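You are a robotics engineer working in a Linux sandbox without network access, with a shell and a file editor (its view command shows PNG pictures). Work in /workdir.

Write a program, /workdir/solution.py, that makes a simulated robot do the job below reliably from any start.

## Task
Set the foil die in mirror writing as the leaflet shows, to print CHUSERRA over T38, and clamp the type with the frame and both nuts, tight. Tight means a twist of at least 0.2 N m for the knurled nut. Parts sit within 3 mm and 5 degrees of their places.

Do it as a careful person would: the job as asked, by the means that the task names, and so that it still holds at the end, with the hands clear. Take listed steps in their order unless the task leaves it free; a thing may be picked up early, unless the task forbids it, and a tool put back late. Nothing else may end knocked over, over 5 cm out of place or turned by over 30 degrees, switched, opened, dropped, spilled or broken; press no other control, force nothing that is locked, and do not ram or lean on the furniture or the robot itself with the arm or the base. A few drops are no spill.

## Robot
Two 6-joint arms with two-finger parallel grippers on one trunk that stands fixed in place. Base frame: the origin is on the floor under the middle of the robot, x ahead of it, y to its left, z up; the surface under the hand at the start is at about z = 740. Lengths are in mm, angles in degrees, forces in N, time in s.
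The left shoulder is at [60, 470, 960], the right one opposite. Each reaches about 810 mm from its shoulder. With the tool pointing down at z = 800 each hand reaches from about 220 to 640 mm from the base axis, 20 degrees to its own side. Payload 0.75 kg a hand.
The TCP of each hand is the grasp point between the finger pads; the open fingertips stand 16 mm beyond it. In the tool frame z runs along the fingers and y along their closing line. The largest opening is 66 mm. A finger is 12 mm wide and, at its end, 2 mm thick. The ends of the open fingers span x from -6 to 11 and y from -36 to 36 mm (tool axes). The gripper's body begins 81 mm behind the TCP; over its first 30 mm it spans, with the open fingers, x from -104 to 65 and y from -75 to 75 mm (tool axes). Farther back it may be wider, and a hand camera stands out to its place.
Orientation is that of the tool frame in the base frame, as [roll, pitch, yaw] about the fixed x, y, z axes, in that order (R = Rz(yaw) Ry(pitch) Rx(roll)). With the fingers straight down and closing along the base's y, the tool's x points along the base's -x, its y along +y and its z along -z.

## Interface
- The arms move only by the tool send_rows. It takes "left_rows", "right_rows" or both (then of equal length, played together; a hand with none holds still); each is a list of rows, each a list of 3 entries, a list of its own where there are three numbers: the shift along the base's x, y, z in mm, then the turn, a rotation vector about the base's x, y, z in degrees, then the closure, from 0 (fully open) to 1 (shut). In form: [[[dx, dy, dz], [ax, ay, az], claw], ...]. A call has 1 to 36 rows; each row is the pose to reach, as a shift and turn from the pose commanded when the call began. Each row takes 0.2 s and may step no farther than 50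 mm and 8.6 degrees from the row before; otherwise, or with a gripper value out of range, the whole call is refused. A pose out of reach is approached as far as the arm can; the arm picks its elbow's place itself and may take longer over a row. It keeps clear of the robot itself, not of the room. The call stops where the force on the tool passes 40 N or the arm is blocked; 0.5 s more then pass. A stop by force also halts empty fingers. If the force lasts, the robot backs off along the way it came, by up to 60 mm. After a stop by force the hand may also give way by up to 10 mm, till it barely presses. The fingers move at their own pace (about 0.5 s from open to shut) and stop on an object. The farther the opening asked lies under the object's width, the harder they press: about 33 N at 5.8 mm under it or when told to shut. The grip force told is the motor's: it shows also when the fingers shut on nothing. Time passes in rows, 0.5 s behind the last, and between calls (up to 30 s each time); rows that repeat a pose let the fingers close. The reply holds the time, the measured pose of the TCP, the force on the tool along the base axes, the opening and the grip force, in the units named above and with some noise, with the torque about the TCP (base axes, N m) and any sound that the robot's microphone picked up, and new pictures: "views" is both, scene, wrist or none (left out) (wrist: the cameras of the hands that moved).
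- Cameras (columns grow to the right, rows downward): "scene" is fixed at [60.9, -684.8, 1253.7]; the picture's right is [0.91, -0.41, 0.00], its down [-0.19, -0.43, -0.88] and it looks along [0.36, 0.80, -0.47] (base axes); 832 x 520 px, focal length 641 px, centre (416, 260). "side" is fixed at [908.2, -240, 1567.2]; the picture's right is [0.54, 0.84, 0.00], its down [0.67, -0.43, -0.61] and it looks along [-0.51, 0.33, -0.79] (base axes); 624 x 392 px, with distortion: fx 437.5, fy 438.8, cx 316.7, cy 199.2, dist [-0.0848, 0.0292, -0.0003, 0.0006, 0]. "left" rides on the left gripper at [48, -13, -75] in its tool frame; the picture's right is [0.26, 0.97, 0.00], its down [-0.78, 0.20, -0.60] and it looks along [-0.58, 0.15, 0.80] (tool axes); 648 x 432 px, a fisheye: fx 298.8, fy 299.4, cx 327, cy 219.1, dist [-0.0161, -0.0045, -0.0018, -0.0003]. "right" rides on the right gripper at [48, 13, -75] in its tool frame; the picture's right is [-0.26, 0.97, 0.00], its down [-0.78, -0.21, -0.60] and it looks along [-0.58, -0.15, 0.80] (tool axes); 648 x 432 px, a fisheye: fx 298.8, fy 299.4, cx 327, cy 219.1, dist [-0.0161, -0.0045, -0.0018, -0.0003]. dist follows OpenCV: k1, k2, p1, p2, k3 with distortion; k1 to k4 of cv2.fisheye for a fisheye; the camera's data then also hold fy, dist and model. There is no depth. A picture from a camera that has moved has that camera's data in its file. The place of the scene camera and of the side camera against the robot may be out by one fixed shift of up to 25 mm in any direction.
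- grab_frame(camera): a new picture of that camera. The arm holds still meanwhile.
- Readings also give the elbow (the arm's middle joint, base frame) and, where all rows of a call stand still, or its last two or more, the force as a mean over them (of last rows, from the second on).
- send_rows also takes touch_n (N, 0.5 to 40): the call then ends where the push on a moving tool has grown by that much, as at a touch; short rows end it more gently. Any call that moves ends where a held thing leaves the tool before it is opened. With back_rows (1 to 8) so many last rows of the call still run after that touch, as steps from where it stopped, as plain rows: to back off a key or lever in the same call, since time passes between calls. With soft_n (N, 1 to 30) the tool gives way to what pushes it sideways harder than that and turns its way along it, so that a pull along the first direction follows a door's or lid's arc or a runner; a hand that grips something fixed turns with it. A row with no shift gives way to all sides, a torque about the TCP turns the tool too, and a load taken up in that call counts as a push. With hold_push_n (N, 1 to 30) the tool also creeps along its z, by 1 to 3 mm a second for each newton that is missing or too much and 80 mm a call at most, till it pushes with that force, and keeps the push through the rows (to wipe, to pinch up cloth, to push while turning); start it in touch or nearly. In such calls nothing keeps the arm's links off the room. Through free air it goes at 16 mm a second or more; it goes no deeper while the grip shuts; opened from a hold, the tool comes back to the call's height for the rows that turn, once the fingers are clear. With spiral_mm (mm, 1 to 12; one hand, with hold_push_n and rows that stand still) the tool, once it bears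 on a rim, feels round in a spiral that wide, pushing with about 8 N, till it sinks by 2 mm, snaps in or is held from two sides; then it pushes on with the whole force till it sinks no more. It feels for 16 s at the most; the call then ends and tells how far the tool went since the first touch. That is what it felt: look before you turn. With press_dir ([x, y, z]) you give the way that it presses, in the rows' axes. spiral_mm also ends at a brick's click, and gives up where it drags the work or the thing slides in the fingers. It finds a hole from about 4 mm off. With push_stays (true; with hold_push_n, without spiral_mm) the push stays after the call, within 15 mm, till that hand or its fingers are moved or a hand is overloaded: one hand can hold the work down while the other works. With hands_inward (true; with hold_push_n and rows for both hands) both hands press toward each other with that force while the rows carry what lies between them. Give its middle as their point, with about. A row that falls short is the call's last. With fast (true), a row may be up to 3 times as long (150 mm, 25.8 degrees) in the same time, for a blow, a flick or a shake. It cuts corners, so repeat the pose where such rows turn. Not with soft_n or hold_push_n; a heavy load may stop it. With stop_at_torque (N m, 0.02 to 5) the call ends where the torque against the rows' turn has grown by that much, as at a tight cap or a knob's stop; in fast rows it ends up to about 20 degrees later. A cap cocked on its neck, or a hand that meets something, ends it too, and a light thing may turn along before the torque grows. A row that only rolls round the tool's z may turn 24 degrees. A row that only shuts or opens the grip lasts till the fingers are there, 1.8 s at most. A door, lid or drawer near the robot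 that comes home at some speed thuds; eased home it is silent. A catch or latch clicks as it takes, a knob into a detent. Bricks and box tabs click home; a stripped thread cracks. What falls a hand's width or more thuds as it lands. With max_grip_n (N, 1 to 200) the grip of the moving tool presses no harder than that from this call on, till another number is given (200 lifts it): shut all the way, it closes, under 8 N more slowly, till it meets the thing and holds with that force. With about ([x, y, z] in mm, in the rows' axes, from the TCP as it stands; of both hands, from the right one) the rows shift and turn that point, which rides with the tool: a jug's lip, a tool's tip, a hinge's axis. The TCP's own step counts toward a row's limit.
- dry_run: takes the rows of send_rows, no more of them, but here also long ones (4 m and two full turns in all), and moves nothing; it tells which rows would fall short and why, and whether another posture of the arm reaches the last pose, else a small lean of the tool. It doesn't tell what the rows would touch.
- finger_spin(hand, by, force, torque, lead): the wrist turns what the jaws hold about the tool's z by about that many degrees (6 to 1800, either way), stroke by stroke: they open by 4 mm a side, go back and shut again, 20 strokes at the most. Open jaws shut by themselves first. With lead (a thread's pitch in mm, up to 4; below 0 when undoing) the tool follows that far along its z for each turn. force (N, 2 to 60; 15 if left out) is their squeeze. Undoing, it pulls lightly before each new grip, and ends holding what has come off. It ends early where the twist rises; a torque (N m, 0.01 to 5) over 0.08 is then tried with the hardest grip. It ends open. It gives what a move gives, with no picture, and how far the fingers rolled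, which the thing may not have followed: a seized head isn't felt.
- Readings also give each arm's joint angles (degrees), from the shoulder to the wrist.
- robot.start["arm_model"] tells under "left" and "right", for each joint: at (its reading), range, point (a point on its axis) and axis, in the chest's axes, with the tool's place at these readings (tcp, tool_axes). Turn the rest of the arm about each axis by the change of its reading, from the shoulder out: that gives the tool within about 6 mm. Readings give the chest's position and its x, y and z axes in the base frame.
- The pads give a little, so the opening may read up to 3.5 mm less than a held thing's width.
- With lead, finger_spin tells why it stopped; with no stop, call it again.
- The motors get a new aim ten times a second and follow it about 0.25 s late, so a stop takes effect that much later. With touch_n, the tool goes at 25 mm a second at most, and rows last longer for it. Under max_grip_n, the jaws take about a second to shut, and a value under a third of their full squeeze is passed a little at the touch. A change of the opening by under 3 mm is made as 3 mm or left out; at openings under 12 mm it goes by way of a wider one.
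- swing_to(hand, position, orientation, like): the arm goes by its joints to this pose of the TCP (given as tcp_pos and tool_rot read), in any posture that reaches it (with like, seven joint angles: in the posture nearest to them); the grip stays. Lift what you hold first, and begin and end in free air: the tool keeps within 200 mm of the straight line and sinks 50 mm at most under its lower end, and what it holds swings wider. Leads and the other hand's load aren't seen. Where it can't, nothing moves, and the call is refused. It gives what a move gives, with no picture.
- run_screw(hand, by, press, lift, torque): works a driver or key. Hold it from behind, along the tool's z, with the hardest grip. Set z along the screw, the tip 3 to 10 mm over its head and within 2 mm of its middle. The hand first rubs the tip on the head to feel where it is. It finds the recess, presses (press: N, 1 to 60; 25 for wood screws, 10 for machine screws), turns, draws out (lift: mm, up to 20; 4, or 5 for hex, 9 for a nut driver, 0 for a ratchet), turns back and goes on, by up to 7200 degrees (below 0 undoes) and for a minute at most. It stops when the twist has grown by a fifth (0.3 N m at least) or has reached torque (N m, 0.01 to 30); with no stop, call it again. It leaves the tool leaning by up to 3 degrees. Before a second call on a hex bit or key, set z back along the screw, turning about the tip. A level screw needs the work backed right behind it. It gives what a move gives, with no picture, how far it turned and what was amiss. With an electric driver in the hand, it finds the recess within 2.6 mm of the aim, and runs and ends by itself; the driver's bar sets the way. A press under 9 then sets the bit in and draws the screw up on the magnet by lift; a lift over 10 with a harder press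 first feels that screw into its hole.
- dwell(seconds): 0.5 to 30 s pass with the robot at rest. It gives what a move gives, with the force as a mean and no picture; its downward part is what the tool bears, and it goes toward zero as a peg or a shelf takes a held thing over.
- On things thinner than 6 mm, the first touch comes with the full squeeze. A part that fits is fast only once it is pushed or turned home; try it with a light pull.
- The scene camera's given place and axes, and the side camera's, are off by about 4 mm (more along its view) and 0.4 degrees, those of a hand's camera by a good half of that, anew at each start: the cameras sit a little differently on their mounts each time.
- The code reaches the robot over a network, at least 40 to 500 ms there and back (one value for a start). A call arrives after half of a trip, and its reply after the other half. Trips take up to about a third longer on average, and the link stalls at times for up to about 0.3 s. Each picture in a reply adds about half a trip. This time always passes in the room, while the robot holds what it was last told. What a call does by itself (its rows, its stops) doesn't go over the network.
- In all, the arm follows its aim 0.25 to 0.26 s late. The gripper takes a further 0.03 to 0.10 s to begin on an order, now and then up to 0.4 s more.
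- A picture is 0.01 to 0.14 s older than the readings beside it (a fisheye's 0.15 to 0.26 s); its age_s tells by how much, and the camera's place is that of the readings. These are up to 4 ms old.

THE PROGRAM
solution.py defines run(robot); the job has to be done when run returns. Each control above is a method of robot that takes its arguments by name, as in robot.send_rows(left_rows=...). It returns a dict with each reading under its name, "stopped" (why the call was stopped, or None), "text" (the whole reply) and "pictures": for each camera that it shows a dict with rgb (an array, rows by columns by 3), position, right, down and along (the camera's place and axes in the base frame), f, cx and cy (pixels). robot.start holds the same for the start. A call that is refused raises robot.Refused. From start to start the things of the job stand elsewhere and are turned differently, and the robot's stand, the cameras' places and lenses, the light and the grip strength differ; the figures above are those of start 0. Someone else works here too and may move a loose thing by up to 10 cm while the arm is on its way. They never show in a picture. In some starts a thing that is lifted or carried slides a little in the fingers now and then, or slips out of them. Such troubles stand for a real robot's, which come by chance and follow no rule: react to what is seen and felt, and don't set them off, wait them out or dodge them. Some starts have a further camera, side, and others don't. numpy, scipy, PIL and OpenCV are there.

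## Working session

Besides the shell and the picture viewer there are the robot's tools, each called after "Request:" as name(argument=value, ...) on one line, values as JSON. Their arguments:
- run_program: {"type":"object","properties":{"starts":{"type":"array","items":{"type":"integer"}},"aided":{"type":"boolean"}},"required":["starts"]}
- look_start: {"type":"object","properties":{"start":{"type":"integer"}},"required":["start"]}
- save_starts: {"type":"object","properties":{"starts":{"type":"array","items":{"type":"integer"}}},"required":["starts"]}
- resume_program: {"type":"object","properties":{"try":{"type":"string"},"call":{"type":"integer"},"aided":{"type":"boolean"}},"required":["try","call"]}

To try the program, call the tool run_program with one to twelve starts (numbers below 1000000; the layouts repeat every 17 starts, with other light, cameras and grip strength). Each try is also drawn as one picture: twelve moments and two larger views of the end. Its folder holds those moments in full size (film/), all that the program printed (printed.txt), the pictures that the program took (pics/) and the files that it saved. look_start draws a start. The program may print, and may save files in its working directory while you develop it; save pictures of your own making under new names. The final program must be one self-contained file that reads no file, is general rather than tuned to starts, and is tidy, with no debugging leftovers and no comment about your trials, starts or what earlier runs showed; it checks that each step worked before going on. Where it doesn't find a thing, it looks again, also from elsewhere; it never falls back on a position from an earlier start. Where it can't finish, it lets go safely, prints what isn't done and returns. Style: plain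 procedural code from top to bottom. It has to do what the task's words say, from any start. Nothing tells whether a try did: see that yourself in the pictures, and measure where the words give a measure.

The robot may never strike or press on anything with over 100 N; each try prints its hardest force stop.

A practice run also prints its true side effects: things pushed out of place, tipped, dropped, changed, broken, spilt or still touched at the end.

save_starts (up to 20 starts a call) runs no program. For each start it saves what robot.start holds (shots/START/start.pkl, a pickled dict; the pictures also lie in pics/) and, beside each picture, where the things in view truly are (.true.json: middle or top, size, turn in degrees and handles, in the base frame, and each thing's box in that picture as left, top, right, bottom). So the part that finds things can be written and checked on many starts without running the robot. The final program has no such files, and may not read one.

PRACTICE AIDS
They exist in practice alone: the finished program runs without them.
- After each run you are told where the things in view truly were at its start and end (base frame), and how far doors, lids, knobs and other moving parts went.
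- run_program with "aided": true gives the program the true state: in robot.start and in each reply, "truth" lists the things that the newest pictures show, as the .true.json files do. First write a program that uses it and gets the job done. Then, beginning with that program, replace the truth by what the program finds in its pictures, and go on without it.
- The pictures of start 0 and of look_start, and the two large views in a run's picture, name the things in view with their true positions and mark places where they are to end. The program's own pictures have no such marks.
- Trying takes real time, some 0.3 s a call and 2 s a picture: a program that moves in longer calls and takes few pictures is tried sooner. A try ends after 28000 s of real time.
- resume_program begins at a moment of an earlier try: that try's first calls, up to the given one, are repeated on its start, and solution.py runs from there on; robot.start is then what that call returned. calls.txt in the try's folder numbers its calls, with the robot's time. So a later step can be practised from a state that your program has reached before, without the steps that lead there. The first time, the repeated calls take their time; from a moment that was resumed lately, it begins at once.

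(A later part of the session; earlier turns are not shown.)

```bash
cd /workdir && cat p/55_find.py p/70_look.py
```

```text
# ---------------------------------------------------------------- finding the things

LEVEL = [0.01, 0.01, 6, 3, 3, 0.01]
FREE = [5, 5, 6, 3, 3, 2]


def place(thing):
    """The middle of a thing."""
    return thing.pose[:3, 3] + thing.pose[:3, 2] * {"type": 13, "nut": 5}.get(thing.kind, 0)


def near(thing, distance):
    return [other for other in S.things if other is not thing and norm(place(other) - place(thing)) < distance]


def of_kind(*kinds):
    return [thing for thing in S.things if thing.kind in kinds]


def loose(*kinds):
    return [thing for thing in of_kind(*kinds) if not thing.seat]


def part_in(seat):
    return next((thing for thing in S.things if thing.seat is seat), None)


def riders(thing):
    """What sits in the holder goes with it."""
    return [other for other in S.things if other.seat and thing.kind == "holder"]


def set_pose(thing, pose):
    for rider in riders(thing):
        rider.pose = pose @ inverse(thing.pose) @ rider.pose
    thing.pose = pose


def ground(points, without=()):
    """The height of the table, mat or plate under some points."""
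    height = np.full(points.shape[:-1], TABLE)
    for thing in [S.mat] + [plate for plate in of_kind("holder", "frame") if plate not in without]:
        corner, local = thing.shape.points.max(0) - [1.5, 1.5, 0], apply(inverse(thing.pose), points)
        top = np.where(in_rows(local, 29), POCKET_FLOOR, HOLDER_TOP) if thing.kind == "holder" else corner[2]
        height = np.where((np.abs(local[..., :2]) < corner[:2]).all(-1), np.maximum(height, thing.pose[2, 3] + top), height)
    return height


def rested(poses, points):
    """The poses raised or lowered until the lowest of some points is on the ground."""
    points = apply(poses, points)
    return shift(0, 0, (ground(points) - points[..., 2]).max(-1)) @ poses


def top_view(views, channel, height, step):
    """The mean of a channel over all views, on a level grid round the mat; also the grid and how well it is seen."""
    x, y = np.meshgrid(np.arange(-156, 250, step), np.arange(-460, 460, step))
    points = apply(S.mat.pose, np.dstack([x, y, np.full(x.shape, height - MAT)]))
    total, weights = np.zeros(x.shape), np.full(x.shape, 1e-6)
    for view in views:
        spots, sight = project(view, points), view.pose[:3, 3] - points
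        weight = sample(view.clear, spots) * unit(sight)[..., 2] ** 2 * np.minimum(230 / norm(sight), 1) ** 2
        total, weights = total + weight * sample(getattr(view, channel), spots), weights + weight
    return np.float32(total / weights), points, weights


def views_of(views, spot, count, blockers=()):
    """The nearest views that show the surroundings of a spot."""
    corners = spot + np.stack(grid([-11, 11], [-11, 11], [-4, 9]), 1)
    shown = []
    for view in views:
        eye = view.pose[:3, 3]
        free = sample(view.clear, project(view, corners)) > 0.99
        for blocker in blockers:
            free &= ~hidden(eye, corners, blocker)
        if free.sum() >= 6 and norm(eye - spot) < 340:
            shown.append(view)
    return sorted(shown, key=lambda view: norm(view.pose[:3, 3] - spot))[:count]


def refit(thing, views, spread, reaches=(5, 3, 2, 2), **options):
    """Moves a thing onto its edges in the views. Tells the share of its edge points that agree."""
    parts = [thing] + [rider for rider in riders(thing) if rider.kind == "frame"]
    motion, share = fit(views, parts, spread, reaches, [other for other in near(thing, 150) if other not in parts], **options)
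    set_pose(thing, motion @ thing.pose)
    return share


def refit_from(poses, thing, views, spread, reaches=(5, 3, 2, 2), favour=0.0, **options):
    """Refits a thing from each of some poses and keeps the outcome where most edge points agree, with some favour for the first."""
    trials = []
    for pose in poses:
        set_pose(thing, pose)
        share = refit(thing, views, spread, reaches, **options)
        count = len(edge_misses(views[0], thing, [], 2)[0])
        trials.append((count * (share + (0 if trials else favour)), share, thing.pose))
    _, share, pose = best_of(trials)
    set_pose(thing, pose)
    return share


def slid(thing, view, spot, twist):
    """The pose that suits a view best, for a plate that may have slid a little and turned about a spot."""
    x, y, yaw = grid(*[np.arange(-span, span + 0.1, 1.25) for span in (10, 10, twist)])
    motions = shift(spot[0] + x, spot[1] + y, 0) @ turn(Z, yaw) @ shift(-spot[0], -spot[1], 0)
    return scan(view, [thing] + riders(thing), [view.arm.load] if view.arm.load else [], motions) @ thing.pose


def steel_patches(views, plate):
    """Poses of the holder or the frame, flat on the three steel patches in front of the leaflet that are most like it."""
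    length, width, top = plate.shape.points.max(0)
    steel, points, weights = top_view(views, "steel", MAT + top, 3)
    steel *= np.minimum(weights * 3, 1).astype(np.float32) * (ground(points, [plate] + riders(plate)) <= MAT)
    steel[:, -20:] = 0
    x, y = np.meshgrid(*[np.arange(-36, 37) * 3] * 2)
    candidates, poses = [], []
    for yaw in range(0, 180, 4):
        along, across = np.abs(np.moveaxis(np.dstack([x, y]) @ turn(Z, yaw)[:2, :2], -1, 0))
        pattern = np.where((along < length) & (across < width), 1, np.where((along < length + 12) & (across < width + 12), -0.8, 0))
        pattern[(plate.kind == "frame" or bool(riders(plate))) & (along < 60) & (np.abs(across - ROW_Y) < 9)] = 0
        match = cv2.filter2D(steel, -1, np.float32(pattern), borderType=cv2.BORDER_CONSTANT)
        candidates.append((match.max(), yaw, points.reshape(-1, 3)[match.argmax()]))
    for _, yaw, spot in sorted(candidates, key=lambda candidate: -candidate[0]):
        if all(norm(spot[:2] - pose[:2, 3]) > 25 for pose in poses):
            poses.append(shift(*spot[:2], MAT) @ turn(Z, yaw + heading(S.mat.pose)))
    return poses[:3]


def covered(views, kind, poses):
    """For each pose, the solid area that a thing would cover in the views less any other area, and the share that this makes."""
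    points, normals = apply(poses, SKINS[kind][:, :3]), SKINS[kind][:, 3:] @ np.swapaxes(poses[..., :3, :3], -1, -2)
    solid = whole = 0
    for view in views:
        area = np.maximum(np.sum(normals * unit(view.pose[:3, 3] - poses[..., None, :3, 3]), -1), 0)
        solid, whole = solid + np.sum(area * sample(view.solid, project(view, points)), -1), whole + area.sum(-1)
    return solid / len(views), solid / np.maximum(whole, 1)


def bred(poses, rate, shake, count):
    """The best pose after some rounds of keeping the best few and shaking them, ever less, by a turn and a level shift."""
    chance = np.random.default_rng(0)
    for size in (1, 0.7, 0.5, 0.3):
        poses = np.repeat(poses[np.argsort(-rate(poses))[:count]], 20, 0)
        steps = chance.normal(0, size, (len(poses), 5)) * shake * (np.arange(len(poses)) % 20 > 0)[:, None]
        poses[:, :3, :3] = Rotation.from_rotvec(steps[:, :3], degrees=True).as_matrix() @ poses[:, :3, :3]
        poses[:, :2, 3] += steps[:, 3:]
    return poses[rate(poses).argmax()]


def propped_frames(views):
    """Poses of the frame, fallen on other things near its last place, that cover the most steel which is not the holder's."""
    views, chart = views_of(views, place(S.frame) + 35 * UP, 5), room_without(S.frame).tight
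    for view in views:
        holder = painted(view, corners(S.holder), 2) & ~painted(view, [box for thing in riders(S.holder) for box in corners(thing)])
        view.solid = np.where(holder, np.minimum(view.steel, 0.1), view.steel)
    lying_on = lambda poses: shift(0, 0, -headroom(chart, poses, SKINS["frame"][:, :3] - 8 * UP)) @ poses
    rate = lambda poses: covered(views, "frame", lying_on(poses))[0]
    found, chance = [], np.random.default_rng(0)
    for sector in range(0, 360, 30) if views else ():
        x, y, yaw, pitch, roll = chance.uniform(-1, 1, (5, 1500)) * np.c_[[90, 90, 15, 30, 40]]
        poses = shift(x, y, 0) @ shift(*place(S.frame)) @ turn(Z, sector + yaw) @ turn(Y, pitch) @ turn(X, roll)
        for shake in ([9, 9, 8, 10, 10], [4, 4, 3, 3, 3]):
            poses = bred(poses, rate, shake, 12)[None]
        found.append((rate(poses)[0], lying_on(poses)[0]))
    return [pose for _, pose in sorted(found, key=lambda entry: -entry[0])[:4]]


def find_plate(views, plate):
    """Moves the holder or the frame to the steel whose edges suit it best. Tells whether any does."""
    spread, found = LEVEL if plate.kind == "holder" else FREE, [(0.5, False, plate.pose)]
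    facing = plate.pose[:3, 0] * bool(riders(plate))
    fallen = propped_frames(views) + [S.holder.pose @ shift(0, 0, FRAME_SEAT)] if plate is S.frame else []
    for pose in steel_patches(views, plate) + fallen:
        shown = views_of(views, pose[:3, 3] + 10 * UP, 4)
        for end in (0, 180) if shown else ():
            set_pose(plate, pose @ turn(Z, end))
            starts = [plate.pose, slid(plate, shown[0], pose[:3, 3], 5)]
            refit_from(starts, plate, shown, spread, (10, 7, 5, 3))
            share, points = refit(plate, shown, spread), apply(plate.pose, plate.shape.points)
            if plate is S.holder or (points[:, 2] > ground(points) - 7).all():
                found.append((share + 0.04 * plate.pose[:3, 0] @ facing, True, plate.pose))
    _, there, pose = best_of(found)
    set_pose(plate, pose)
    return there


def mark_solids(view):
    """Rates each pixel from -1 to 1 as part of a type or nut: it is brass, or it hides the mat. Black and white say little."""
    rows, columns = np.indices(view.brass.shape)[:, 1::3, 1::3]
    floor, low, high = (ground(at_height(view, np.dstack([columns, rows]), height)) for height in (MAT, MAT + 10, MAT + HOLDER_TOP))
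    mat = cv2.erode(np.uint8((floor == MAT) & (low <= MAT) & (high <= MAT)), np.ones((3, 3)))
    mat = cv2.resize(mat, view.brass.shape[::-1], interpolation=cv2.INTER_NEAREST) > 0
    unsure = np.where(view.bright < 75, 0, np.where(view.bright > 235, -0.4, -1))
    off_mat = cv2.morphologyEx(np.float32(np.maximum(view.brass, unsure)), cv2.MORPH_CLOSE, cv2.getStructuringElement(cv2.MORPH_ELLIPSE, (9, 9)))
    view.solid = np.float16(np.where(mat, np.maximum(view.brass, np.clip((-view.blue - 0.26) / 0.1, -1, 1)), off_mat) * view.clear)


def find_body(views, spot, further_views):
    """The type or nut, standing, lying or leaning on the mat's edge, that suits the brass at a spot best."""
    local = apply(inverse(S.mat.pose), spot[None])[0]
    beyond = np.abs(local[:2]) - MAT_SIZE / 2
    outward = S.mat.pose[:3, beyond.argmax()] * np.sign(local[beyond.argmax()])
    leaning = nudged(np.eye(4), np.r_[np.cross([0, 0, 1], outward) * 28, 0, 0, 0])
    yaws = turn(Z, np.arange(0, 360, 20))
    postures = [("type", yaws[:9], 0), ("type", yaws @ turn(Y, 90), 0), ("type", yaws @ turn(X, 102.5), 0),
                ("type", yaws[:9] @ turn(X, 180), 0), ("nut", yaws[:1], 0), ("nut", yaws[:9] @ turn(X, 90), 0)]
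    if abs(beyond.max() - 4) < 22:
        postures += [("type", leaning @ yaws[:9], 1), ("nut", leaning[None], 1)]
    x, y = grid(np.arange(-9, 10, 4.5), np.arange(-9, 10, 4.5))
    found = []
    for kind, turns, tipped in postures:
        shape, middle = (TYPE_SHAPES[None], 13) if kind == "type" else (NUT_SHAPE, 5)
        on_ground = lambda poses: rested(poses @ shift(0, 0, -middle), shape.points[::3])
        rate = lambda poses: covered(views, kind, on_ground(poses))[0] - 1e4 * tipped * (lean(poses) < 18)
        poses = (shift(spot[0] + x, spot[1] + y, spot[2])[:, None] @ turns).reshape(-1, 4, 4)
        pose = on_ground(bred(poses, rate, [6 * tipped, 6 * tipped, 9, 2, 2], 6)[None])
        (area,), (cover,) = covered(views, kind, pose)
        found.append((area, Record(kind=kind, shape=shape, pose=pose[0], glyph=None, seat=None, examined=False, tipped=tipped, cover=cover)))
    found = sorted(found, key=lambda entry: -entry[0])
    rivals = []
    for area, body in found:
        if area > 0.8 * found[0][0] and found[0][1].cover > 0.45:
            settle(body, views)
            if body.kind == "type":
                read_face(body, further_views)
            rivals.append((area / 1000 + settle(body, views) + 0.1 * bool(body.glyph) - 0.04 * body.tipped, body))
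    return best_of(rivals, (0, None))[1]


def levelled(pose, height):
    return shift(pose[0, 3], pose[1, 3], height) @ turn(Z, heading(pose))


def settle(body, views):
    """Refines the pose of a type or nut that stands or lies still. The mat's edge tips it clearly or not at all."""
    if body.tipped and lean(body.pose) < 15:
        body.tipped, body.pose = False, levelled(body.pose, ground(place(body)[None])[0])
    return refit(body, views[:3], FREE if body.tipped else [0.01, 0.01, 8, 3, 3, 0.2], (4, 3, 2, 2), pivot=place(body))


def match_face(guess, view, glyphs, reach=12):
    """The glyph that a type near a pose shows best: how well, by how much better than the next, which, and the type's pose."""
    x, y = np.meshgrid(np.arange(0.125 - reach, reach, 0.25), -np.arange(0.125 - reach, reach, 0.25))
    scores = {}
    for yaw in (-8, -6, -4, -2, 0, 2, 4, 6, 8):
        pose = guess @ turn(Z, yaw)
        points = apply(pose, np.dstack([x, y, np.full(x.shape, TYPE_HEIGHT)]))
        face = sample(view.rgb, project(view, points))[..., :2].mean(2)
        for glyph in glyphs:
            for flip in (0, 2):
                _, score, _, (column, row) = cv2.minMaxLoc(cv2.matchTemplate(face, np.rot90(GLYPHS[glyph], flip).copy(), cv2.TM_CCOEFF_NORMED))
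                if score > scores.get((glyph, flip), [-1])[0]:
                    height, width = GLYPHS[glyph].shape
                    middle = shift((column + width / 2) / 4 - reach, reach - (row + height / 2) / 4, 0)
                    scores[glyph, flip] = score, pose @ middle @ turn(Z, 90 * flip)
    (glyph, _), (score, pose) = max(scores.items(), key=lambda entry: entry[1][0])
    return score, score - max([entry[0] for (other, _), entry in scores.items() if other != glyph], default=0), glyph, pose


def read_face(body, views):
    """Names a type by its face, if the views show that clearly."""
    top = apply(body.pose, np.array([[0, 0, TYPE_HEIGHT]]))[0]
    clarity = lambda view: unit(view.pose[:3, 3] - top) @ body.pose[:3, 2] / norm(view.pose[:3, 3] - top)
    facing = [view for view in views_of(views, top - [0, 0, 3], 9) if unit(view.pose[:3, 3] - top) @ body.pose[:3, 2] > 0.55]
    readings = [match_face(body.pose, view, WIDTHS) for view in sorted(facing, key=clarity)[-2:]]
    score, lead, glyph, pose = best_of(readings, (0, 0, None, None))
    if score > 0.8 and lead > 0.03:
        body.glyph, body.shape, body.pose = glyph, TYPE_SHAPES[glyph], pose


def brass_spots(views):
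    """Places where all views agree that there is brass, the clearest first."""
    spots, fixtures = [], chart_heights(fixed_solids())
    for height in (TABLE + 7, MAT + 7, MAT + 20, MAT + 31):
        brass, points, weights = top_view(views, "solid", height, 2)
        brass = np.minimum(brass, top_view(views, "brass", height, 2)[0] + 0.9)
        brass = cv2.GaussianBlur(brass * (weights > 0.1) - np.float32(weights <= 0.1), (0, 0), 2)
        possible = (np.abs(height - 15 - ground(points)) < 15) & (mapped(fixtures, points) < height)
        peaks = (brass == cv2.dilate(brass, np.ones((9, 9)))) & (brass > 0.3) & possible
        spots += zip(brass[peaks], points[peaks])
    return [spot for _, spot in sorted(spots, key=lambda entry: -entry[0])]


def explained(spot, views):
    """Whether the brass seen at a spot belongs to things that are known."""
    bodies = of_kind("type", "nut")
    behind = [any(norm(np.cross(place(body) - spot, unit(view.pose[:3, 3] - spot))) < 15 for body in bodies) for view in views]
    return all(behind) or any(norm((place(body) - spot)[:2]) < 17 for body in bodies)


def find_bodies(views, wanted=lambda spot: True):
    """Adds the types and nuts that the views show and that are not yet known, and gives them."""
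    count = len(S.things)
    for view in views:
        mark_solids(view)
    for spot in filter(wanted, brass_spots(views)):
        shown = views_of(views, spot, 4, of_kind("holder") if ground(spot[None])[0] <= MAT else ())
        body = None if not shown or explained(spot, shown) else find_body(shown, spot, views)
        if body and not [other for other in near(body, 13) if other.kind in ("type", "nut")]:
            S.things.append(body)
    return S.things[count:]


# ---------------------------------------------------------------- looking around

# Tool poses for the survey, in the mat's frame and for the left arm: place, yaw, tilt.
SURVEY = [(-70, 270, 200, 0, 0), (-30, 260, 130, 0, 30), (-20, 130, 135, -20, -25), (30, 200, 130, 45, 30), (30, 260, 130, 45, 30),
          (-30, 200, 130, 90, 30), (-30, 80, 130, 90, 30), (30, 20, 130, 90, 30), (30, 140, 130, -135, 30),
          (-30, 260, 130, -135, 30), (30, 260, 130, -90, 30), (0, 290, 135, -90, 10)]


def look(arm, pose, margin=3):
    travel(arm, pose, views="wrist")
    return new_view(arm, margin)


def survey(margin=3):
    """Views of the whole mat and the table round it, first with the left arm, then with the right."""
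    views = []
    for arm in S.arms:
        set_jaws(arm, WIDEST)
        for x, y, z, yaw, tilt in SURVEY:
            pose = within_reach(arm, S.mat.pose @ shift(x, y * arm.side, z) @ turn(Z, yaw * arm.side) @ DOWN @ turn(Y, tilt), 565)
            if np.isfinite(effort(arm, pose[None], WIDEST, room_without())[0]):
                with suppress(Mishap):
                    views.append(look(arm, pose, margin))
    return views


def get_bearings():
    """Finds the mat, and from it the errors of the arms and cameras. Gives the views of the survey."""
    views = []
    for arm in S.arms:
        arm.mount = inverse(tool_pose(arm)) @ given_pose(S.reply["pictures"][arm.name])
        views.append(new_view(arm, 10))
    for arm in S.arms:
        anchor(arm, parking_pose(arm))
    for arm in S.arms:
        follow(arm, sweep(arm, arm.goal, shift(380, 200 * arm.side, 1000) @ DOWN @ turn(Y, 10)), views="wrist")
        views.append(new_view(arm, 10))
        follow(arm, sweep(arm, arm.goal, parking_pose(arm)))
    S.mat = Record(kind="mat", shape=MAT_SHAPE, pose=find_mat_roughly(views))
    views = sorted(views + survey(10), key=lambda view: -view.arm.side)
    for arm in S.arms:
        park(arm)
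        fit_mount(arm, [view for view in views if view.arm is arm])
    for view, pose in zip(views, cameras(views)):
        view.pose = pose
        view.clear = clear_of_fingers(view, 4)
    calibrate_roughly(views)
    calibrate(views)
    for arm in S.arms:
        arm.goal = tool_pose(arm)
    return views


def close_views(spot, count):
    """Takes views of a spot one by one, from near by and from different sides, by the arm that gets there best."""
    yaw, tilt, back = grid(np.arange(0, 360, 20), [-35, -20, 0, 15, 30], [75, 115])
    poses = shift(*spot) @ turn(Z, yaw) @ DOWN @ turn(Y, tilt) @ shift(-12, 0, -back)
    costs = efforts(poses, WIDEST, room_without()).reshape(2, -1) + ((tilt - 20) / 25) ** 2 + (back - 75) / 15
    arm, cost = S.arms[costs.min(1).argmin()], costs[costs.min(1).argmin()]
    eyes = (poses @ arm.mount)[:, :3, 3]
    for _ in range(count if np.isfinite(cost).any() else 0):
        best = cost.argmin()
        yield look(arm, poses[best])
        cost = cost + 12 * np.exp(-(norm(eyes - eyes[best]) / 60) ** 2)


def forget(*things):
    S.things = [thing for thing in S.things if thing not in things]


def around(spot, distance):
    return lambda other: norm((other - spot)[:2]) < distance


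def locate(plate, views):
    """Finds the holder or the frame in some views or, failing that, in a new survey."""
    forget(plate)
    for _ in range(3):
        if views and find_plate(views, plate):
            S.things.append(plate)
            return
        views = survey()
    raise Unfinished("the " + plate.kind + " was not found")


def examine(spot):
    """Finds out anew, from close views, which types and nuts there are at a spot. Tells whether there are any."""
    views = list(close_views(spot, 3))
    forget(*[body for body in loose("type", "nut") if around(spot, 20)(place(body))])
    found = find_bodies(views, around(spot, 35))
    for body in found:
        body.examined = True
    return bool(found)


def clear_up(views, wanted=lambda spot: True):
    """Finds the types and nuts in some views, then takes a close look at all that stays doubtful. Tells if there were any."""
    count = len(S.things)
    doubtful = [place(body) for body in find_bodies(views, wanted) if not standing(body) or body.kind == "type" and not body.glyph]
    for spot in filter(wanted, brass_spots(views)):
        if not explained(spot, views_of(views, spot, 4)) and not any(map(around(spot, 30), doubtful)):
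            doubtful.append(spot)
    for spot in sorted(doubtful, key=lambda spot: spot[1])[:10]:
        examine(spot)
    return len(S.things) > count


def search(spot):
    """Looks over the table from near by, beginning round a spot, until a type or nut turns up that was not known."""
    x, y = grid([-120, 0, 120], np.arange(-360, 361, 120))
    places = apply(S.mat.pose, np.c_[x, y, np.full(len(x), 10)])
    for centre in [spot, *sorted(places, key=lambda other: norm(other - spot))]:
        if clear_up(list(close_views(centre + 40 * UP, 2)), around(centre, 130)):
            return True
    return False
```

```bash
cd /workdir && cat p/20_arm.py p/30_motion.py p/82_seat.py
```

```text
# ---------------------------------------------------------------- arm kinematics

UPPER_ARM = np.array([59.55, 0, 300])
FOREARM = 300.0
HAND = 199.75


def forward(arm, q):
    q = np.moveaxis(q, -1, 0)
    return (shift(*arm.shoulder) @ turn(Z, -arm.side * q[0]) @ turn(Y, q[1]) @ shift(*UPPER_ARM)
            @ turn(Y, q[2] - 90) @ shift(FOREARM, 0, 0) @ turn(X, -arm.side * q[3]) @ turn(Y, q[4])
            @ turn(X, -arm.side * q[5]) @ shift(HAND, 0, 0) @ turn(Y, 90))


def wrist(arm, tool):
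    """The wrist centre as seen from the shoulder."""
    return tool[..., :3, 3] - HAND * tool[..., :3, 2] - arm.shoulder


def backward(arm, tool):
    centre, upper = wrist(arm, tool), norm(UPPER_ARM)
    span = np.minimum(norm(centre), upper + FOREARM - 1e-6)
    bend = np.arctan2(UPPER_ARM[0], UPPER_ARM[2])
    waist = np.degrees(np.arctan2(centre[..., 1], centre[..., 0]))
    shoulder = np.degrees(np.arctan2(norm(centre[..., :2]), centre[..., 2]) - bend
                          - np.arccos(np.clip((upper**2 + span**2 - FOREARM**2) / (2 * upper * span), -1, 1)))
    elbow = 180 + np.degrees(bend - np.arccos((upper**2 + FOREARM**2 - span**2) / (2 * upper * FOREARM)))
    rest = turn(Y, 90 - shoulder - elbow) @ turn(Z, -waist) @ tool @ turn(Y, -90)
    roll = np.degrees(np.arctan2(rest[..., 1, 0], -rest[..., 2, 0]))
    pitch = np.degrees(np.arccos(np.clip(rest[..., 0, 0], -1, 1)))
    spin = np.degrees(np.arctan2(rest[..., 0, 1], rest[..., 0, 2]))
    return np.stack([-arm.side * waist, shoulder, elbow, -arm.side * roll, pitch, -arm.side * spin], -1)


def leverage(arm, q):
    """How far out the wrist is, from -1 (folded) to 1 (stretched); the joints sag in step with it."""
    out = (UPPER_ARM[0] * np.cos(np.radians(q[..., 1])) + UPPER_ARM[2] * np.sin(np.radians(q[..., 1]))
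           + FOREARM * np.sin(np.radians(q[..., 1] + q[..., 2])))
    return out / 150 - 3


def true_pose(arm, q):
    """Where the tool really is at these readings: the joints and the shoulder's place are off by the arm's errors."""
    return shift(*arm.error[6:]) @ forward(arm, q + arm.error[:6])


def joints_for(arm, tool):
    """The joint readings at which the tool truly has this pose."""
    return backward(arm, shift(*-arm.error[6:]) @ tool) - arm.error[:6]


def read_joints(arm):
    pose = shift(*S.reply[arm.name + "_tcp_pos"])
    pose[:3, :3] = Rotation.from_euler("xyz", S.reply[arm.name + "_tool_rot"], degrees=True).as_matrix()
    return backward(arm, pose)


def tool_pose(arm):
    return true_pose(arm, read_joints(arm))


def opening(arm):
    return S.reply[arm.name + "_grip_width"]


# ---------------------------------------------------------------- motion

WIDEST = 66.0
REACH = 578.0  # from the shoulder to the wrist
UP = np.array([0, 0, 1.0])
GENTLE, FIRM = 10, 200  # limits of the grip in N; a part that slips out of a gentle grip is not flung away


def lag(arm, q):
    """How far the soft joints rest from their aim when they arrive in their present directions."""
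    out = leverage(arm, q)
    sag = np.array([0, 1.19 + 0.54 * out, 0.44 + 0.1 * out, 0, -0.07, 0])
    friction = np.array([0.15, 1.08 + 0.24 * out, 0.43, 0.17, 0.26, 0.15])
    return sag + arm.bias.mean(0) + arm.direction * ((arm.bias[1] - arm.bias[0]) / 2 - friction)


def restart(arm):
    """Takes the arm's present pose as the one that it was sent to."""
    arm.aim = arm.farthest = read_joints(arm)
    arm.goal = tool_pose(arm)


def lose_track():
    """A stop sets the motors of both arms to new aims, which are known only roughly."""
    for arm in S.arms:
        restart(arm)
        arm.astray = True


def play(arm, aims, **options):
    """Sends joint aims as rows, in as many calls as the limits ask for."""
    rows, haste = [arm.aim], 3 if options.get("fast") else 1
    for aim in aims:
        step = difference(forward(arm, aim), forward(arm, rows[-1]))
        parts = int(max(norm(step[:3]) / 7.8, norm(step[3:]) / 44, np.abs(aim - rows[-1]).max() / 12) / haste) + 1
        rows += list(np.linspace(rows[-1], aim, parts + 1)[1:])
    rows = np.array(rows[1:])
    while len(rows):
        steps = difference(forward(arm, rows[:36]), forward(arm, arm.aim))
        count = int(np.cumprod(norm(steps[:, :3]) < 165).sum())
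        message = [[step[3:].tolist(), step[:3].tolist(), arm.closure] for step in steps[:count]]
        S.reply = S.robot.send_rows(**{arm.name + "_rows": message}, **(options if count == len(rows) else {}))
        arm.aim, rows = rows[count - 1], rows[count:]
        if S.reply["stopped"] or "out of reach" in S.reply["text"]:
            lose_track()
            raise Mishap(S.reply["stopped"] or "a pose is out of reach")


def follow(arm, path, **options):
    """Leads the joints along a path, aiming ahead of them by their lag."""
    aims = []
    for q in path:
        arm.direction = np.where(np.abs(q - arm.farthest) > 0.15, np.sign(q - arm.farthest), arm.direction)
        arm.farthest = np.where((q - arm.farthest) * arm.direction > 0, q, arm.farthest)
        aims.append(q - lag(arm, q))
    arm.goal = true_pose(arm, path[-1])
    play(arm, aims + aims[-1:], **options)


def relax(arm):
    """Takes the strain out of the joints, so that the hand stays where it is when it is set free."""
    arm.direction, arm.farthest = np.zeros(6), read_joints(arm)
    follow(arm, [arm.farthest])


def eased(share):
    share = np.clip(share, 0, 1)
    return share**2 * (3 - 2 * share)


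def line(arm, start, end, pace):
    """Joint path of a straight move between two tool poses, at pace mm a row and slow at both ends."""
    step = difference(end, start)
    count = int(max(norm(step[3:]) / pace, norm(step[:3]) / min(pace, 5))) + 3
    return joints_for(arm, np.array([nudged(start, step * share) for share in eased(np.arange(1, count + 1) / count)]))


def move(arm, *poses, pace=4, **options):
    """Goes straight from one tool pose to the next."""
    follow(arm, np.concatenate([line(arm, start, end, pace) for start, end in zip((arm.goal,) + poses, poses)]), **options)


def sweep(arm, start, end):
    """Joint path between two tool poses that turns the wrist the way its joints allow and keeps the height between theirs."""
    first, last = joints_for(arm, start), joints_for(arm, end)
    count = int(max(norm(end[:3, 3] - start[:3, 3]) / 28, np.abs(last - first).max() / 6)) + 2
    share = np.arange(1, count + 1)[:, None] / count
    share = (share + eased(share)) / 2
    poses = true_pose(arm, first + (last - first) * share)
    poses[:, 2, 3] = start[2, 3] + (end[2, 3] - start[2, 3]) * share[:, 0]
    return joints_for(arm, within_reach(arm, poses, REACH + 10))


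def within_reach(arm, poses, reach):
    """Tool poses drawn towards the shoulder, where they lie too far from it."""
    x, y, z = np.moveaxis(wrist(arm, poses) - arm.error[6:], -1, 0)
    share = np.minimum(np.sqrt(reach**2 - z**2) / np.hypot(x, y) - 1, 0)
    return shift(x * share, y * share, 0) @ poses


def land(arm, pose, tolerance, way=-UP, loop=0.7, **options):
    """Brings the tool to rest at a pose. The joints stick when they start from rest, so each try comes in anew along
    the given way, with a loop of some degrees for the joints that would hardly turn, and is corrected by the last miss.
    """
    q = joints_for(arm, pose)
    back = joints_for(arm, shift(*-10 * way) @ pose) - q
    aside = np.where(np.abs(back) > 0.1, np.sign(back), -arm.direction) * np.maximum(loop - np.abs(back), 0)
    share = np.arange(1, 11)[:, None] / 10
    arrival = q + back * (1 - eased((share - 0.2) / 0.8)) + aside * (1 - eased(share * 2))
    for _ in range(6):
        follow(arm, np.r_[line(arm, arm.goal, true_pose(arm, q + back + aside), 8), arrival], **options)
        arm.bias[(arm.direction > 0).astype(int), np.arange(6)] += np.clip(0.6 * (read_joints(arm) - q), -0.4, 0.4)
        if norm(tool_pose(arm)[:3, 3] - pose[:3, 3]) < tolerance:
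            break


def anchor(arm, pose):
    """Swings the motors' aim to a pose in free air, so that it is exactly known again."""
    q = joints_for(arm, pose)
    aim = forward(arm, q)
    angles = Rotation.from_matrix(aim[:3, :3]).as_euler("xyz", degrees=True)
    S.reply = S.robot.swing_to(hand=arm.name, position=aim[:3, 3].tolist(), orientation=angles.tolist(), like=np.insert(q, 2, 0).tolist())
    restart(arm)
    arm.aim, arm.astray = q, False


def set_jaws(arm, width, force=FIRM):
    """Opens or shuts the fingers. Tells the opening that they then have."""
    closure = float(np.clip(1 - width / WIDEST, 0, 1))
    if (closure, force) != (arm.closure, arm.force):
        arm.closure, arm.force = closure, force
        play(arm, [arm.aim] * 2, max_grip_n=force)
    return opening(arm)


# ---------------------------------------------------------------- setting the type

ROLL = 6.0  # a type goes in leaning by this much, so that one edge of its foot finds the pocket's wall
PRESS = -2.5  # and is aimed this far under the pocket's floor
GAP = 0.4  # between two types in a row


def rolled(seat, along, inside, height):
    """A leaning type's pose in the holder, by its low edge: along the row, inside the wall and above the rim."""
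    return (seat.pose @ shift(along, seat.wall * (12.4 - inside), HOLDER_TOP - POCKET_FLOOR + height)
            @ turn(X, -seat.wall * ROLL) @ shift(0, -seat.wall * 12, 0))


def type_seats():
    """The places of the types in the holder. Mirror writing runs against the holder's x."""
    seats = []
    for text, row in (("CHUSERRA", ROW_Y), ("T38", -ROW_Y)):
        edge = sum(WIDTHS[glyph] + GAP for glyph in text) / 2
        for index, glyph in enumerate(text):
            last = index == len(text) - 1
            seat = Record(kind="type", name="type " + glyph, glyph=glyph, width=16, tilt=30, shyness=50 if last else 5, put=seat_type,
                          pose=shift(edge - (WIDTHS[glyph] + GAP) / 2, row, POCKET_FLOOR), wall=1 if S.holder.pose[0, 1] < 0 else -1,
                          last=last, tolerance=1.8, crooked=0)
            seat.ways = np.array([[rolled(seat, -5, 2, 0), seat.pose]])
            seats.append(seat)
            edge -= WIDTHS[glyph] + GAP
    return seats


def in_holder(arm):
    """The load's pose in the holder's frame."""
    return inverse(S.holder.pose) @ tool_pose(arm) @ arm.hold


def tool_for(arm, pose):
    """The tool pose that gives the load a pose in the holder's frame."""
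    return S.holder.pose @ pose @ inverse(arm.hold)


def aim_at(arm, pose):
    """Takes the load over a pose in the holder, looks how both lie, and grips it firmly."""
    view = look(arm, overlook(arm, tool_for(arm, pose)))
    see_load(arm, view)
    see_holder(view, (S.holder.pose @ pose)[:3, 3])
    set_jaws(arm, 0)


def seat_type(arm, seat, attempt):
    """Dips the held type's low edge into the pocket, draws it to the wall, rights it and slides it up to its neighbour.

    The last type of a row has no room to slide in the pocket, so it slides up just above the rim.
    """
    thing, entry = arm.load, 2 + attempt if seat.last else -9
    upright = lambda along: tool_for(arm, seat.pose @ shift(along, 0, PRESS))
    down = lambda: in_holder(arm)[2, 3] < POCKET_FLOOR + 4.3
    aim_at(arm, rolled(seat, -9, 2.2, 0))
    land(arm, tool_for(arm, rolled(seat, -9, 2.2, 26)), 0.8)
    move(arm, tool_for(arm, rolled(seat, -9, 2.2, 3)), pace=3)
    if seat.last:
        land(arm, tool_for(arm, rolled(seat, entry, 2.2, 3)), 9, S.holder.pose[:3, 0], 0)
    move(arm, *(tool_for(arm, rolled(seat, entry, inside, -4.7)) for inside in (2.2, -2.3)), upright(entry), pace=1.5)
    for beyond in () if seat.last else (1.5, 3, 4.5):
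        if down() and in_holder(arm)[0, 3] < seat.pose[0, 3] - 1.2:
            move(arm, upright(entry), upright(beyond), pace=1.5)
    if not down():
        move(arm, shift(0, 0, 34) @ arm.goal)
        return False
    if seat.last:
        move(arm, upright(0), pace=1.5)
    thing.pose, thing.seat = S.holder.pose @ shift(in_holder(arm)[0, 3], *seat.pose[1:3, 3]), seat
    check_type(thing, let_go(arm, 26))
    return True


def offset(thing):
    """How far a seated type stands from its place, along its row."""
    return (inverse(S.holder.pose @ thing.seat.pose) @ thing.pose)[0, 3]


def face_sights(thing, views):
    """For each view that shows a seated type's face: how far from its place it seems to be, and the slope of the line of sight."""
    for view in views:
        see_holder(view, place(thing))
        seat = S.holder.pose @ thing.seat.pose
        score, _, _, pose = match_face(seat @ shift(-2.5, 0, 0), view, [thing.glyph], 14)
        spot, eye = (inverse(seat) @ [pose, view.pose])[:, :3, 3]
        if score > 0.7 and pose[:3, 0] @ thing.pose[:3, 0] > 0:
            yield spot[:2], (eye - spot)[:2] / (eye[2] - TYPE_HEIGHT)


def check_type(thing, *views):
    """Tells whether a type stands upright and down in its pocket, as views from two sides agree.

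    If it only leans, its seat is marked as crooked. Otherwise, or the third time that it leans, it counts as loose again.
    """
    seat, sights = thing.seat, []
    for spot, slope in face_sights(thing, chain(views, close_views(place(thing) + 15 * UP, 4))):
        for other_spot, other_slope in sights:
            (x, y), base = (spot + other_spot) / 2, norm(slope - other_slope)
            if base > 0.35 and norm(spot - other_spot) < 0.5 + 2.5 * base and abs(y) < (4.5 if seat.crooked < 2 else 1.7):
                thing.pose, seat.crooked = S.holder.pose @ seat.pose @ shift(x, 0, 0), (seat.crooked + 1) * (abs(y) > 1.7)
                return not seat.crooked
        sights.append((spot, slope))
    thing.seat, seat.crooked = None, 0
    if len(sights) > 1:
        lines = np.concatenate([np.c_[np.eye(2), -slope] for _, slope in sights])
        thing.pose = S.holder.pose @ seat.pose @ shift(*np.linalg.lstsq(lines, np.ravel([spot for spot, _ in sights]), None)[0])
    else:
        find_again(thing)
    return False


def adjust_type(thing):
    """Grips a seated type again, which rights it, and slides it to its place."""
    grips, widths, _ = grips_on(thing)
    cost = np.where(np.tile(widths == 16, 2), efforts(thing.pose @ grips, 26, room_without(thing)), np.inf)
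    if np.isinf(cost.min()):
        return check_type(thing)
    arm, grip = easiest(cost, grips)
    set_jaws(arm, 26)
    see_holder(look(arm, overlook(arm, thing.pose @ grip)), place(thing))
    if close_on(arm, thing.pose @ grip, 16) and not thing.seat.crooked:
        pull(arm, -offset(thing) * S.holder.pose[:3, 0], 1)
    return check_type(thing, let_go(arm, 26))


def rows_in_order(seats):
    """Looks along both rows and slides a type that stands far from its place. Tells whether all stand in theirs."""
    if not all(map(fill, seats)):
        return False
    views = [view for x in (25, -25) for view in close_views(apply(S.holder.pose, np.array([[x, 0, STUD_TOP]]))[0], 2)]
    types = [thing for thing in of_kind("type") if thing.seat]
    if not all(check_type(thing, *sorted(views, key=lambda view: norm(view.pose[:3, 3] - place(thing)))) for thing in types):
        return False
    excess, worst = best_of((abs(offset(thing)) - thing.seat.tolerance, thing) for thing in types)
    if excess > 0:
        worst.seat.tolerance += 0.2
        adjust_type(worst)
    return excess <= 0
```

```bash
cd /workdir && cat p/65_plan.py p/62_room.py
```

```text
# ---------------------------------------------------------------- choosing grips and places

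PAD = np.array([2.3, 0, 14])  # where the finger pads touch, in the tool frame
PLAY = 10.0  # how much wider than a thing the jaws open
REGRIP = 3.0  # the cost of setting a thing down on its way
# Ways to come at a grip when room or reach is short: spun or canted against the faces, or with less play; and their costs.
MAKESHIFTS = ([(0, 0, PLAY, 0), (0, 0, 6, 1.5)] + [(spin, 0, PLAY + 2, abs(spin) / 8) for spin in (-22, -11, 11, 22)]
              + [(0, cant, PLAY + 2, 2.5) for cant in (-15, 15)])
UPRIGHT = np.eye(4)[None]
ROCKING = np.r_[UPRIGHT, turn(X, np.array([-22, -11, 11, 22])), turn(Y, np.array([-7, 7]))]  # a type let go so comes upright
LYING = {"type": np.r_[turn(Y, np.array([-90, 90])), turn(X, np.array([-102.5, 102.5]))], "nut": turn(Y, np.array([90, 180]))}


def grips_on(thing):
    """All ways to hold a thing: the tool's poses in the thing's frame, the widths gripped and the costs.

    An upright type is held off its middle, so that the fingers keep clear of its neighbour in the row.
    """
    if thing.kind == "type":
        ways = [(0, (0, 19) if lying(thing) else (-2, 20.5), 16, 0, 100), (90, (0, 15), WIDTHS.get(thing.glyph, 14), 0, 140)]
        ways += [] if standing(thing) else [(0, (0, 4.5), 24, 100, 150)]
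    elif thing.kind == "nut":
        ways = [(yaw, (0, 5), NUT_WIDTH, 0, 180 if lying(thing) else 50) for yaw in range(0, 180, 30)]
    else:
        ways = [(0, (0, 4.2), width, 0, 40) for width in (60, 18.4)]
    grips = [(shift(x, 0, z) @ turn(Z, yaw + end) @ DOWN @ turn(Y, tilt) @ shift(*-PAD - [0, 0, back]), width, back / 4)
             for yaw, (x, z), width, least, most in ways for end in (0, 180)
             for tilt in range(-most, most + 1, 10) if abs(tilt) >= least for back in (0, 2)]
    return [np.array(column) for column in zip(*grips)]


def askew(tools, spin, cant):
    """Tool poses turned about the pads: spun about the upright, then canted about the tool's x."""
    pads = tools @ shift(*PAD)
    return placed(turn(Z, spin) @ pads, pads[..., :3, 3]) @ turn(X, cant) @ shift(*-PAD)


def efforts(tools, widths, room):
    """The effort of tool poses for the left arm and, behind those along the last axis, for the right arm."""
    return np.concatenate([effort(arm, tools, np.minimum(widths, WIDEST), room) for arm in S.arms], -1)


def place_efforts(places, grips, widths, room):
    """The effort of setting a thing down at each of some places, with each arm and grip."""
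    return np.concatenate([efforts(some[:, None] @ grips, widths + PLAY, room) for some in np.array_split(places, len(places) // 50 + 1)])


def easiest(costs, choices):
    """The arm and the choice with the lowest of some efforts."""
    arm, index = divmod(costs.argmin(), len(choices))
    return S.arms[arm], choices[index]


def free_places(thing, postures, step, room):
    """Poses of a thing on free parts of the mat, and their costs."""
    x, y, yaw = grid(np.arange(-96, 97, step), np.arange(-288, 289, step), np.arange(0, 360, 30))
    postures = shift(0, 0, -apply(postures, thing.shape.points)[..., 2].min(1)) @ postures
    poses = ((S.mat.pose @ shift(x, y, 0) @ turn(Z, yaw))[:, None] @ postures).reshape(-1, 4, 4)
    gap = mapped(room.gap, apply(poses, thing.shape.points[::7])).min(1)
    cost = np.maximum(25 - gap, 0) / 12 + norm(poses[:, :3, 3] - place(thing)) / 500 + lean(poses) % 90 / 12 + brink(poses[:, :3, 3]) / 20
    return poses[gap > 9], cost[gap > 9]


def standing(thing):
    return lean(thing.pose) < 8


def lying(thing):
    return lean(thing.pose) > 45


def seat_efforts(seat, grips, widths, room):
    """The effort of putting a part into its seat with each arm and grip. The hand had better not lean over a neighbour."""
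    cost = efforts(S.holder.pose @ seat.ways[:, :, None] @ grips, widths + PLAY, room).mean(1).min(0)
    leaning = seat.shyness * np.maximum(-grips[:, 0, 2] - 0.1, 0)
    return cost + np.tile(np.where((widths == seat.width) & (lean(grips) > 179 - seat.tilt), leaning, np.inf), 2)


def weariness(tools):
    """The cost of coming at a thing once more in a way that has been tried in vain more than once."""
    tries = sum((norm(difference(tools, tool)) < 25 for tool in S.vain), np.zeros(len(tools)))
    return 2 * np.maximum(tries - 1, 0)


def plan_move(thing, seat, without=()):
    """The next move on the easiest way of a thing into its seat or, with no seat, to a free place, upright; or None."""
    room, seat = room_without(thing, *without), None if lying(thing) else seat
    grips, widths, extra = grips_on(thing)
    picks = np.array([efforts(askew(thing.pose @ grips, spin, cant), widths + play, room) + np.tile(extra + cost * (widths / 16) ** 2, 2)
                      for spin, cant, play, cost in MAKESHIFTS])
    pick, extra = picks.min(0) + np.tile(weariness(thing.pose @ grips), 2), np.tile(extra, 2)
    if np.isinf(pick.min()):
        return None
    if seat:
        places, left = np.zeros((0, 4, 4)), np.zeros(0)
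        finish = seat_efforts(seat, grips, widths, room)
    else:
        places, left = free_places(thing, ROCKING, 48, room) if lying(thing) else free_places(thing, UPRIGHT, 24, room)
        finish = np.min(place_efforts(places, grips, widths, room) + left[:, None], 0, initial=np.inf)
    to_go = finish
    if (pick + finish).min() > REGRIP + 2:
        stops, costs = free_places(thing, LYING[thing.kind], 48, room) if lying(thing) else free_places(thing, UPRIGHT, 24, room)
        holding = place_efforts(stops, grips, widths, room)
        for _ in range(2):
            onward = costs + REGRIP + (holding + extra + to_go).min(1)
            to_go = np.minimum(finish, np.min(holding + onward[:, None], 0, initial=np.inf))
        places, left = np.r_[places, stops], np.r_[left, onward]
    best = (pick + to_go).argmin()
    if np.isinf(pick + to_go)[best]:
        return None
    spin, cant, play, _ = MAKESHIFTS[picks[:, best].argmin()]
    arm, index = easiest(pick + to_go, range(len(grips)))
    twist = inverse(thing.pose @ grips[index]) @ askew(thing.pose @ grips[index], spin, cant)
    return Record(arm=arm, grip=grips[index], twist=twist, width=widths[index], jaws=min(widths[index] + play, WIDEST),
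                  seat=seat if finish[best] <= to_go[best] else None, places=places, left=left)


def best_place(arm, plan):
    """Of the planned places, the one that suits the way in which the thing now lies in the fingers."""
    room = room_without(arm.load)
    crowded = mapped(room.gap, apply(plan.places, arm.load.shape.points[::7])).min(1) < 9
    for grip in (inverse(arm.hold), plan.grip):
        cost = effort(arm, plan.places @ grip, min(plan.width + PLAY, WIDEST), room) + plan.left + np.where(crowded, np.inf, 0)
        if np.isfinite(cost).any():
            return plan.places[cost.argmin()]
    return None


# ---------------------------------------------------------------- keeping clear of things

CELL = 1.5
# Room left for the brush, the sandals and the leaflet behind the mat: middle, yaw, half length and width, height.
BEHIND_MAT = [(179, -48, -82, 75, 24, 42), (189, -308, -87, 128, 45, 78), (330, -330, 0, 90, 170, 80), (400, 30, 0, 142, 200, 250)]
ROBOT_MOUNT = [(190, -700, 700, 852), (175, 350, 590, 1000), (175, -590, -350, 1000)]  # front edge, sides, top
FINGER_POINTS = np.array([(x, y, z) for z in (16.4, 13, 9, 4, -2, -10) for y in (1.8 - 0.1 * z, 9.7 - 0.41 * z)
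                          for x in np.linspace(0.355 * z - 7.7, 9.8 - 0.2 * z, 3 if z > 5 else 4)])
KNUCKLE_POINTS = np.array([(x, 9.7 - 0.41 * z, z) for z in (-20, -34, -50) for x in (0.355 * z - 7.7, 0, 9.8 - 0.3 * z)])
BODY_POINTS = np.array([(x, y, z) for x, across, z in ((65, 22, -78), (45, 30, -72), (22, 75, -81), (-22, 75, -81), (-50, 22, -81),
                                                       (-75, 22, -83), (-104, 22, -90), (-90, 22, -125), (50, 30, -130),
                                                       (-30, 30, -165), (30, 30, -165), (-30, 30, -215), (30, 30, -215))
                        for y in np.linspace(-across, across, across // 9 + 1)])


def corners(thing):
    """The eight corners of each box of a thing."""
    return apply(thing.pose, thing.shape.boxes[:, np.stack(grid([0, 1], [0, 1], [0, 1]), 1), [0, 1, 2]])


def cells(points):
    return (points[..., :2] + [0, 750]) / CELL


def mapped(chart, points):
    column, row = np.moveaxis(np.rint(cells(points)).astype(int), -1, 0)
    return chart[np.clip(row, 0, len(chart) - 1), np.clip(column, 0, chart.shape[1] - 1)]


def chart_heights(solids):
    heights = np.full((1000, 660), TABLE, np.float32)
    for solid in sorted(solids, key=lambda solid: solid[:, 2].max()):
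        cv2.fillConvexPoly(heights, cv2.convexHull(np.int32(cells(solid) * 8)), solid[:, 2].max(), shift=3)
    return heights


def fixed_solids():
    """The tops of the robot's mount and of the things behind the mat."""
    return [rectangle(*size)[:, 0] for size in ROBOT_MOUNT] + [
        apply(S.mat.pose @ shift(x, y, TABLE - MAT) @ turn(Z, yaw), rectangle(length, -width, width, height)[:, 0])
        for x, y, yaw, length, width, height in BEHIND_MAT]


def room_without(*things):
    """Charts of the heights of all other things, widened by three margins, and of the distance from them on the mat."""
    solids = [solid for thing in [S.mat] + S.things if thing not in things for solid in corners(thing)]
    heights = chart_heights(solids + fixed_solids())
    tight, roomy, wide = (cv2.dilate(heights, cv2.getStructuringElement(cv2.MORPH_ELLIPSE, (size, size))) for size in (3, 7, 15))
    free = (np.abs(heights - MAT) < 1) & (chart_heights(S.reserved) == TABLE)
    return Record(tight=tight, roomy=roomy, wide=wide, gap=cv2.distanceTransform(np.uint8(free), cv2.DIST_L2, 5) * CELL)


def brink(points):
    """How far some points lie out from the safe middle of the table, towards its edges."""
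    x, y, _ = apply(inverse(S.mat.pose), points).T
    return np.hypot(np.maximum(-55 - x, 0), np.maximum(np.abs(y) - 290, 0))


def headroom(chart, tools, points):
    """How far the lowest of some points of the hand stays above what is under it."""
    points = apply(tools, points)
    return (points[..., 2] - mapped(chart, points)).min(-1)


def spread(points, widths):
    """Points of a finger on both fingers, for jaws of any array of openings."""
    both = np.concatenate([points, points * [1, -1, 1]])
    return both + np.sign(both * [0, 1, 0]) * np.asarray(widths)[..., None, None] / 2


def effort(arm, tools, widths, room):
    """How awkward tool poses are for an arm; infinite where it cannot get there or the hand would hit something."""
    tilt, span = 180 - lean(tools), norm(wrist(arm, tools) - arm.error[6:])
    cost = np.where((tilt < 56) & (span < REACH), (tilt / 30) ** 2 + (np.maximum(span - 550, 0) / 30) ** 2, np.inf)
    which = np.isfinite(cost)
    _, shoulder, elbow, roll, pitch, spin = np.abs(joints_for(arm, tools[which]).T)
    usable = (shoulder < 66) & (elbow < 160) & (roll < 100) & (pitch > 20) & (pitch < 116) & (spin < 163)
    cost[which] += np.where(usable, (spin / 170) ** 4 + np.maximum(35 - pitch, 0) / 15, np.inf)
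    which = np.isfinite(cost)
    tools, widths = tools[which], np.broadcast_to(widths, cost.shape)[which]
    fingers, knuckles = spread(FINGER_POINTS, widths), spread(KNUCKLE_POINTS, widths)
    tight, roomy, wide = np.inf, headroom(room.roomy, tools, fingers), np.inf
    for way_in in (tools, tools @ shift(0, 0, -18)):
        tight = np.minimum(tight, headroom(room.tight, way_in, fingers))
        wide = np.min(np.broadcast_arrays(wide, headroom(room.wide, way_in, BODY_POINTS), headroom(room.roomy, way_in, knuckles)), 0)
    cost[which] += np.where((tight > 0.7) & (wide > 5), np.clip(2.5 - tight, 0, 2) / 2 + (roomy < 0.7) + np.maximum(15 - wide, 0) / 10, np.inf)
    return cost


def clearance(arm, tools, chart):
    """How far the hand and its load stay above everything."""
    points = [spread(FINGER_POINTS, opening(arm)), spread(KNUCKLE_POINTS, opening(arm)), BODY_POINTS]
    if arm.load:
        points.append(apply(arm.hold, arm.load.shape.points[::5]))
    return headroom(chart, tools, np.concatenate(points))


def raised(arm, pose, height):
    return within_reach(arm, shift(0, 0, max(height - pose[2, 3], 0)) @ pose, REACH + 8)


def travel(arm, pose, **options):
    """Goes up, across at the lowest height that is clear, and down to a tool pose. The other arm first makes way."""
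    for other in S.arms:
        if other is not arm:
            park(other)
    if arm.astray:
        anchor(arm, arm.goal)
    chart = room_without(arm.load).wide
    for height in MAT + np.array([85, 110, 140, 180]):
        start, end = raised(arm, arm.goal, height), raised(arm, pose, height)
        across = sweep(arm, start, end)
        if clearance(arm, true_pose(arm, across), chart).min() > 14:
            break
    up = [line(arm, arm.goal, start, 12)] if arm.goal[2, 3] < height - 1 else []
    down = [line(arm, end, pose, 12)] if pose[2, 3] < height - 1 else []
    arm.parked = False
    follow(arm, np.concatenate(up + [across] + down), **options)


def parking_pose(arm):
    return shift(330, 450 * arm.side, 950) @ DOWN


def park(arm):
    if not arm.parked:
        travel(arm, parking_pose(arm))
        arm.parked = True
```

```bash
cd /workdir && for r in 029 030 031; do for d in runs/${r}_start*; do echo "== $d"; grep -E "seat_nut|feel_in|height_on_studs -> nut|in_holder" $d/trace.txt | awk '/seat_nut/{p=1} p' | grep -vE "likely 29" | sed -E 's/ +/ /g; s/\[ /[/g; s/ \]/]/g' | cut -c1-110 | head -0; done; done >/dev/null; grep -E "in_holder" runs/031_start52/trace.txt | tail -20 | cut -c1-160; cat dev/*.py 2>/dev/null | head -5; cat build.sh; ls
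```

```text
 303 1118      in_holder -> [-28.6  18.5  14.2]
 304 1121      in_holder -> [-18.9  18.6  14.1]
 339 1250      in_holder -> [-44.3  18.5  14.2]
 340 1253      in_holder -> [-33.6  18.7  14.3]
 374 1377      in_holder -> [-47.4  18.5  14.9]
 375 1379      in_holder -> [-48.8  17.9  14.7]
 394 1446      in_holder -> [  4.  -17.7  12.8]
 395 1450      in_holder -> [ 11.8 -17.8  12.9]
 417 1527      in_holder -> [ -8.7 -17.9  13.3]
 418 1531      in_holder -> [  0.5 -17.8  13.4]
 437 1600      in_holder -> [-12.4 -18.2  13.8]
 438 1602      in_holder -> [-12.6 -18.2  13.8]
 542 2012      in_holder -> [ 0.1 -0.1 30.7]
 543 2014      in_holder -> [ 1.2  0.3 22.6]
 566 2106      in_holder -> [72.6  1.2 40.3]
 567 2115      in_holder -> [75.9 -0.3 34.6]
 598 2220      in_holder -> [-72.9   0.1  40.5]
 599 2238      in_holder -> [-72.7  -0.5  37.8]
 644 2414      in_holder -> [-73.7   0.8  40.3]
 645 2420      in_holder -> [-77.1  -0.5  28.6]
# build.sh [dev tail extra] ; no args -> clean build
cat p/*.py > solution.py
if [ -n "$1" ]; then python3 - "$@" <<'PY'
import sys
t=open('exp/spy.py').read().replace("exec(open('/workdir/exp/traces.py').read()) if 0 else None\n","").replace('TRACES\n',open('exp/traces.py').read()+''.join(open(f).read() for f in sys.argv[1:] if f!='dev'))
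open('solution.py','a').write(t)
PY
fi
python3 -c "import ast;ast.parse(open('solution.py').read())"
armfit.py
both.sh
build.sh
cams13.pkl
cams13_1.0.pkl
cams13_2.2.pkl
d2.py
dev.py
dims.py
e1.py
exp
mont.py
p
p_old3
p_old5
p_old6
p_old7
p_old8
p_old9
pics
plot.py
res.sh
runs
shots
solution.py
src
start0
sub.py
t.py
t1.py
tbod.py
tcal.py
tcalls.py
tcam.py
tend.py
tface.py
tfin.py
tfin2.py
tfind.py
tgl.py
tgl2.py
tins.py
tlag.py
tload.py
tmem.py
tmod.py
tmod2.py
tprop.py
tprop2.py
tr.sh
tseat.py
tslip.py
tsum.sh
tsurv.py
tsv.py
tt.sh
v
```

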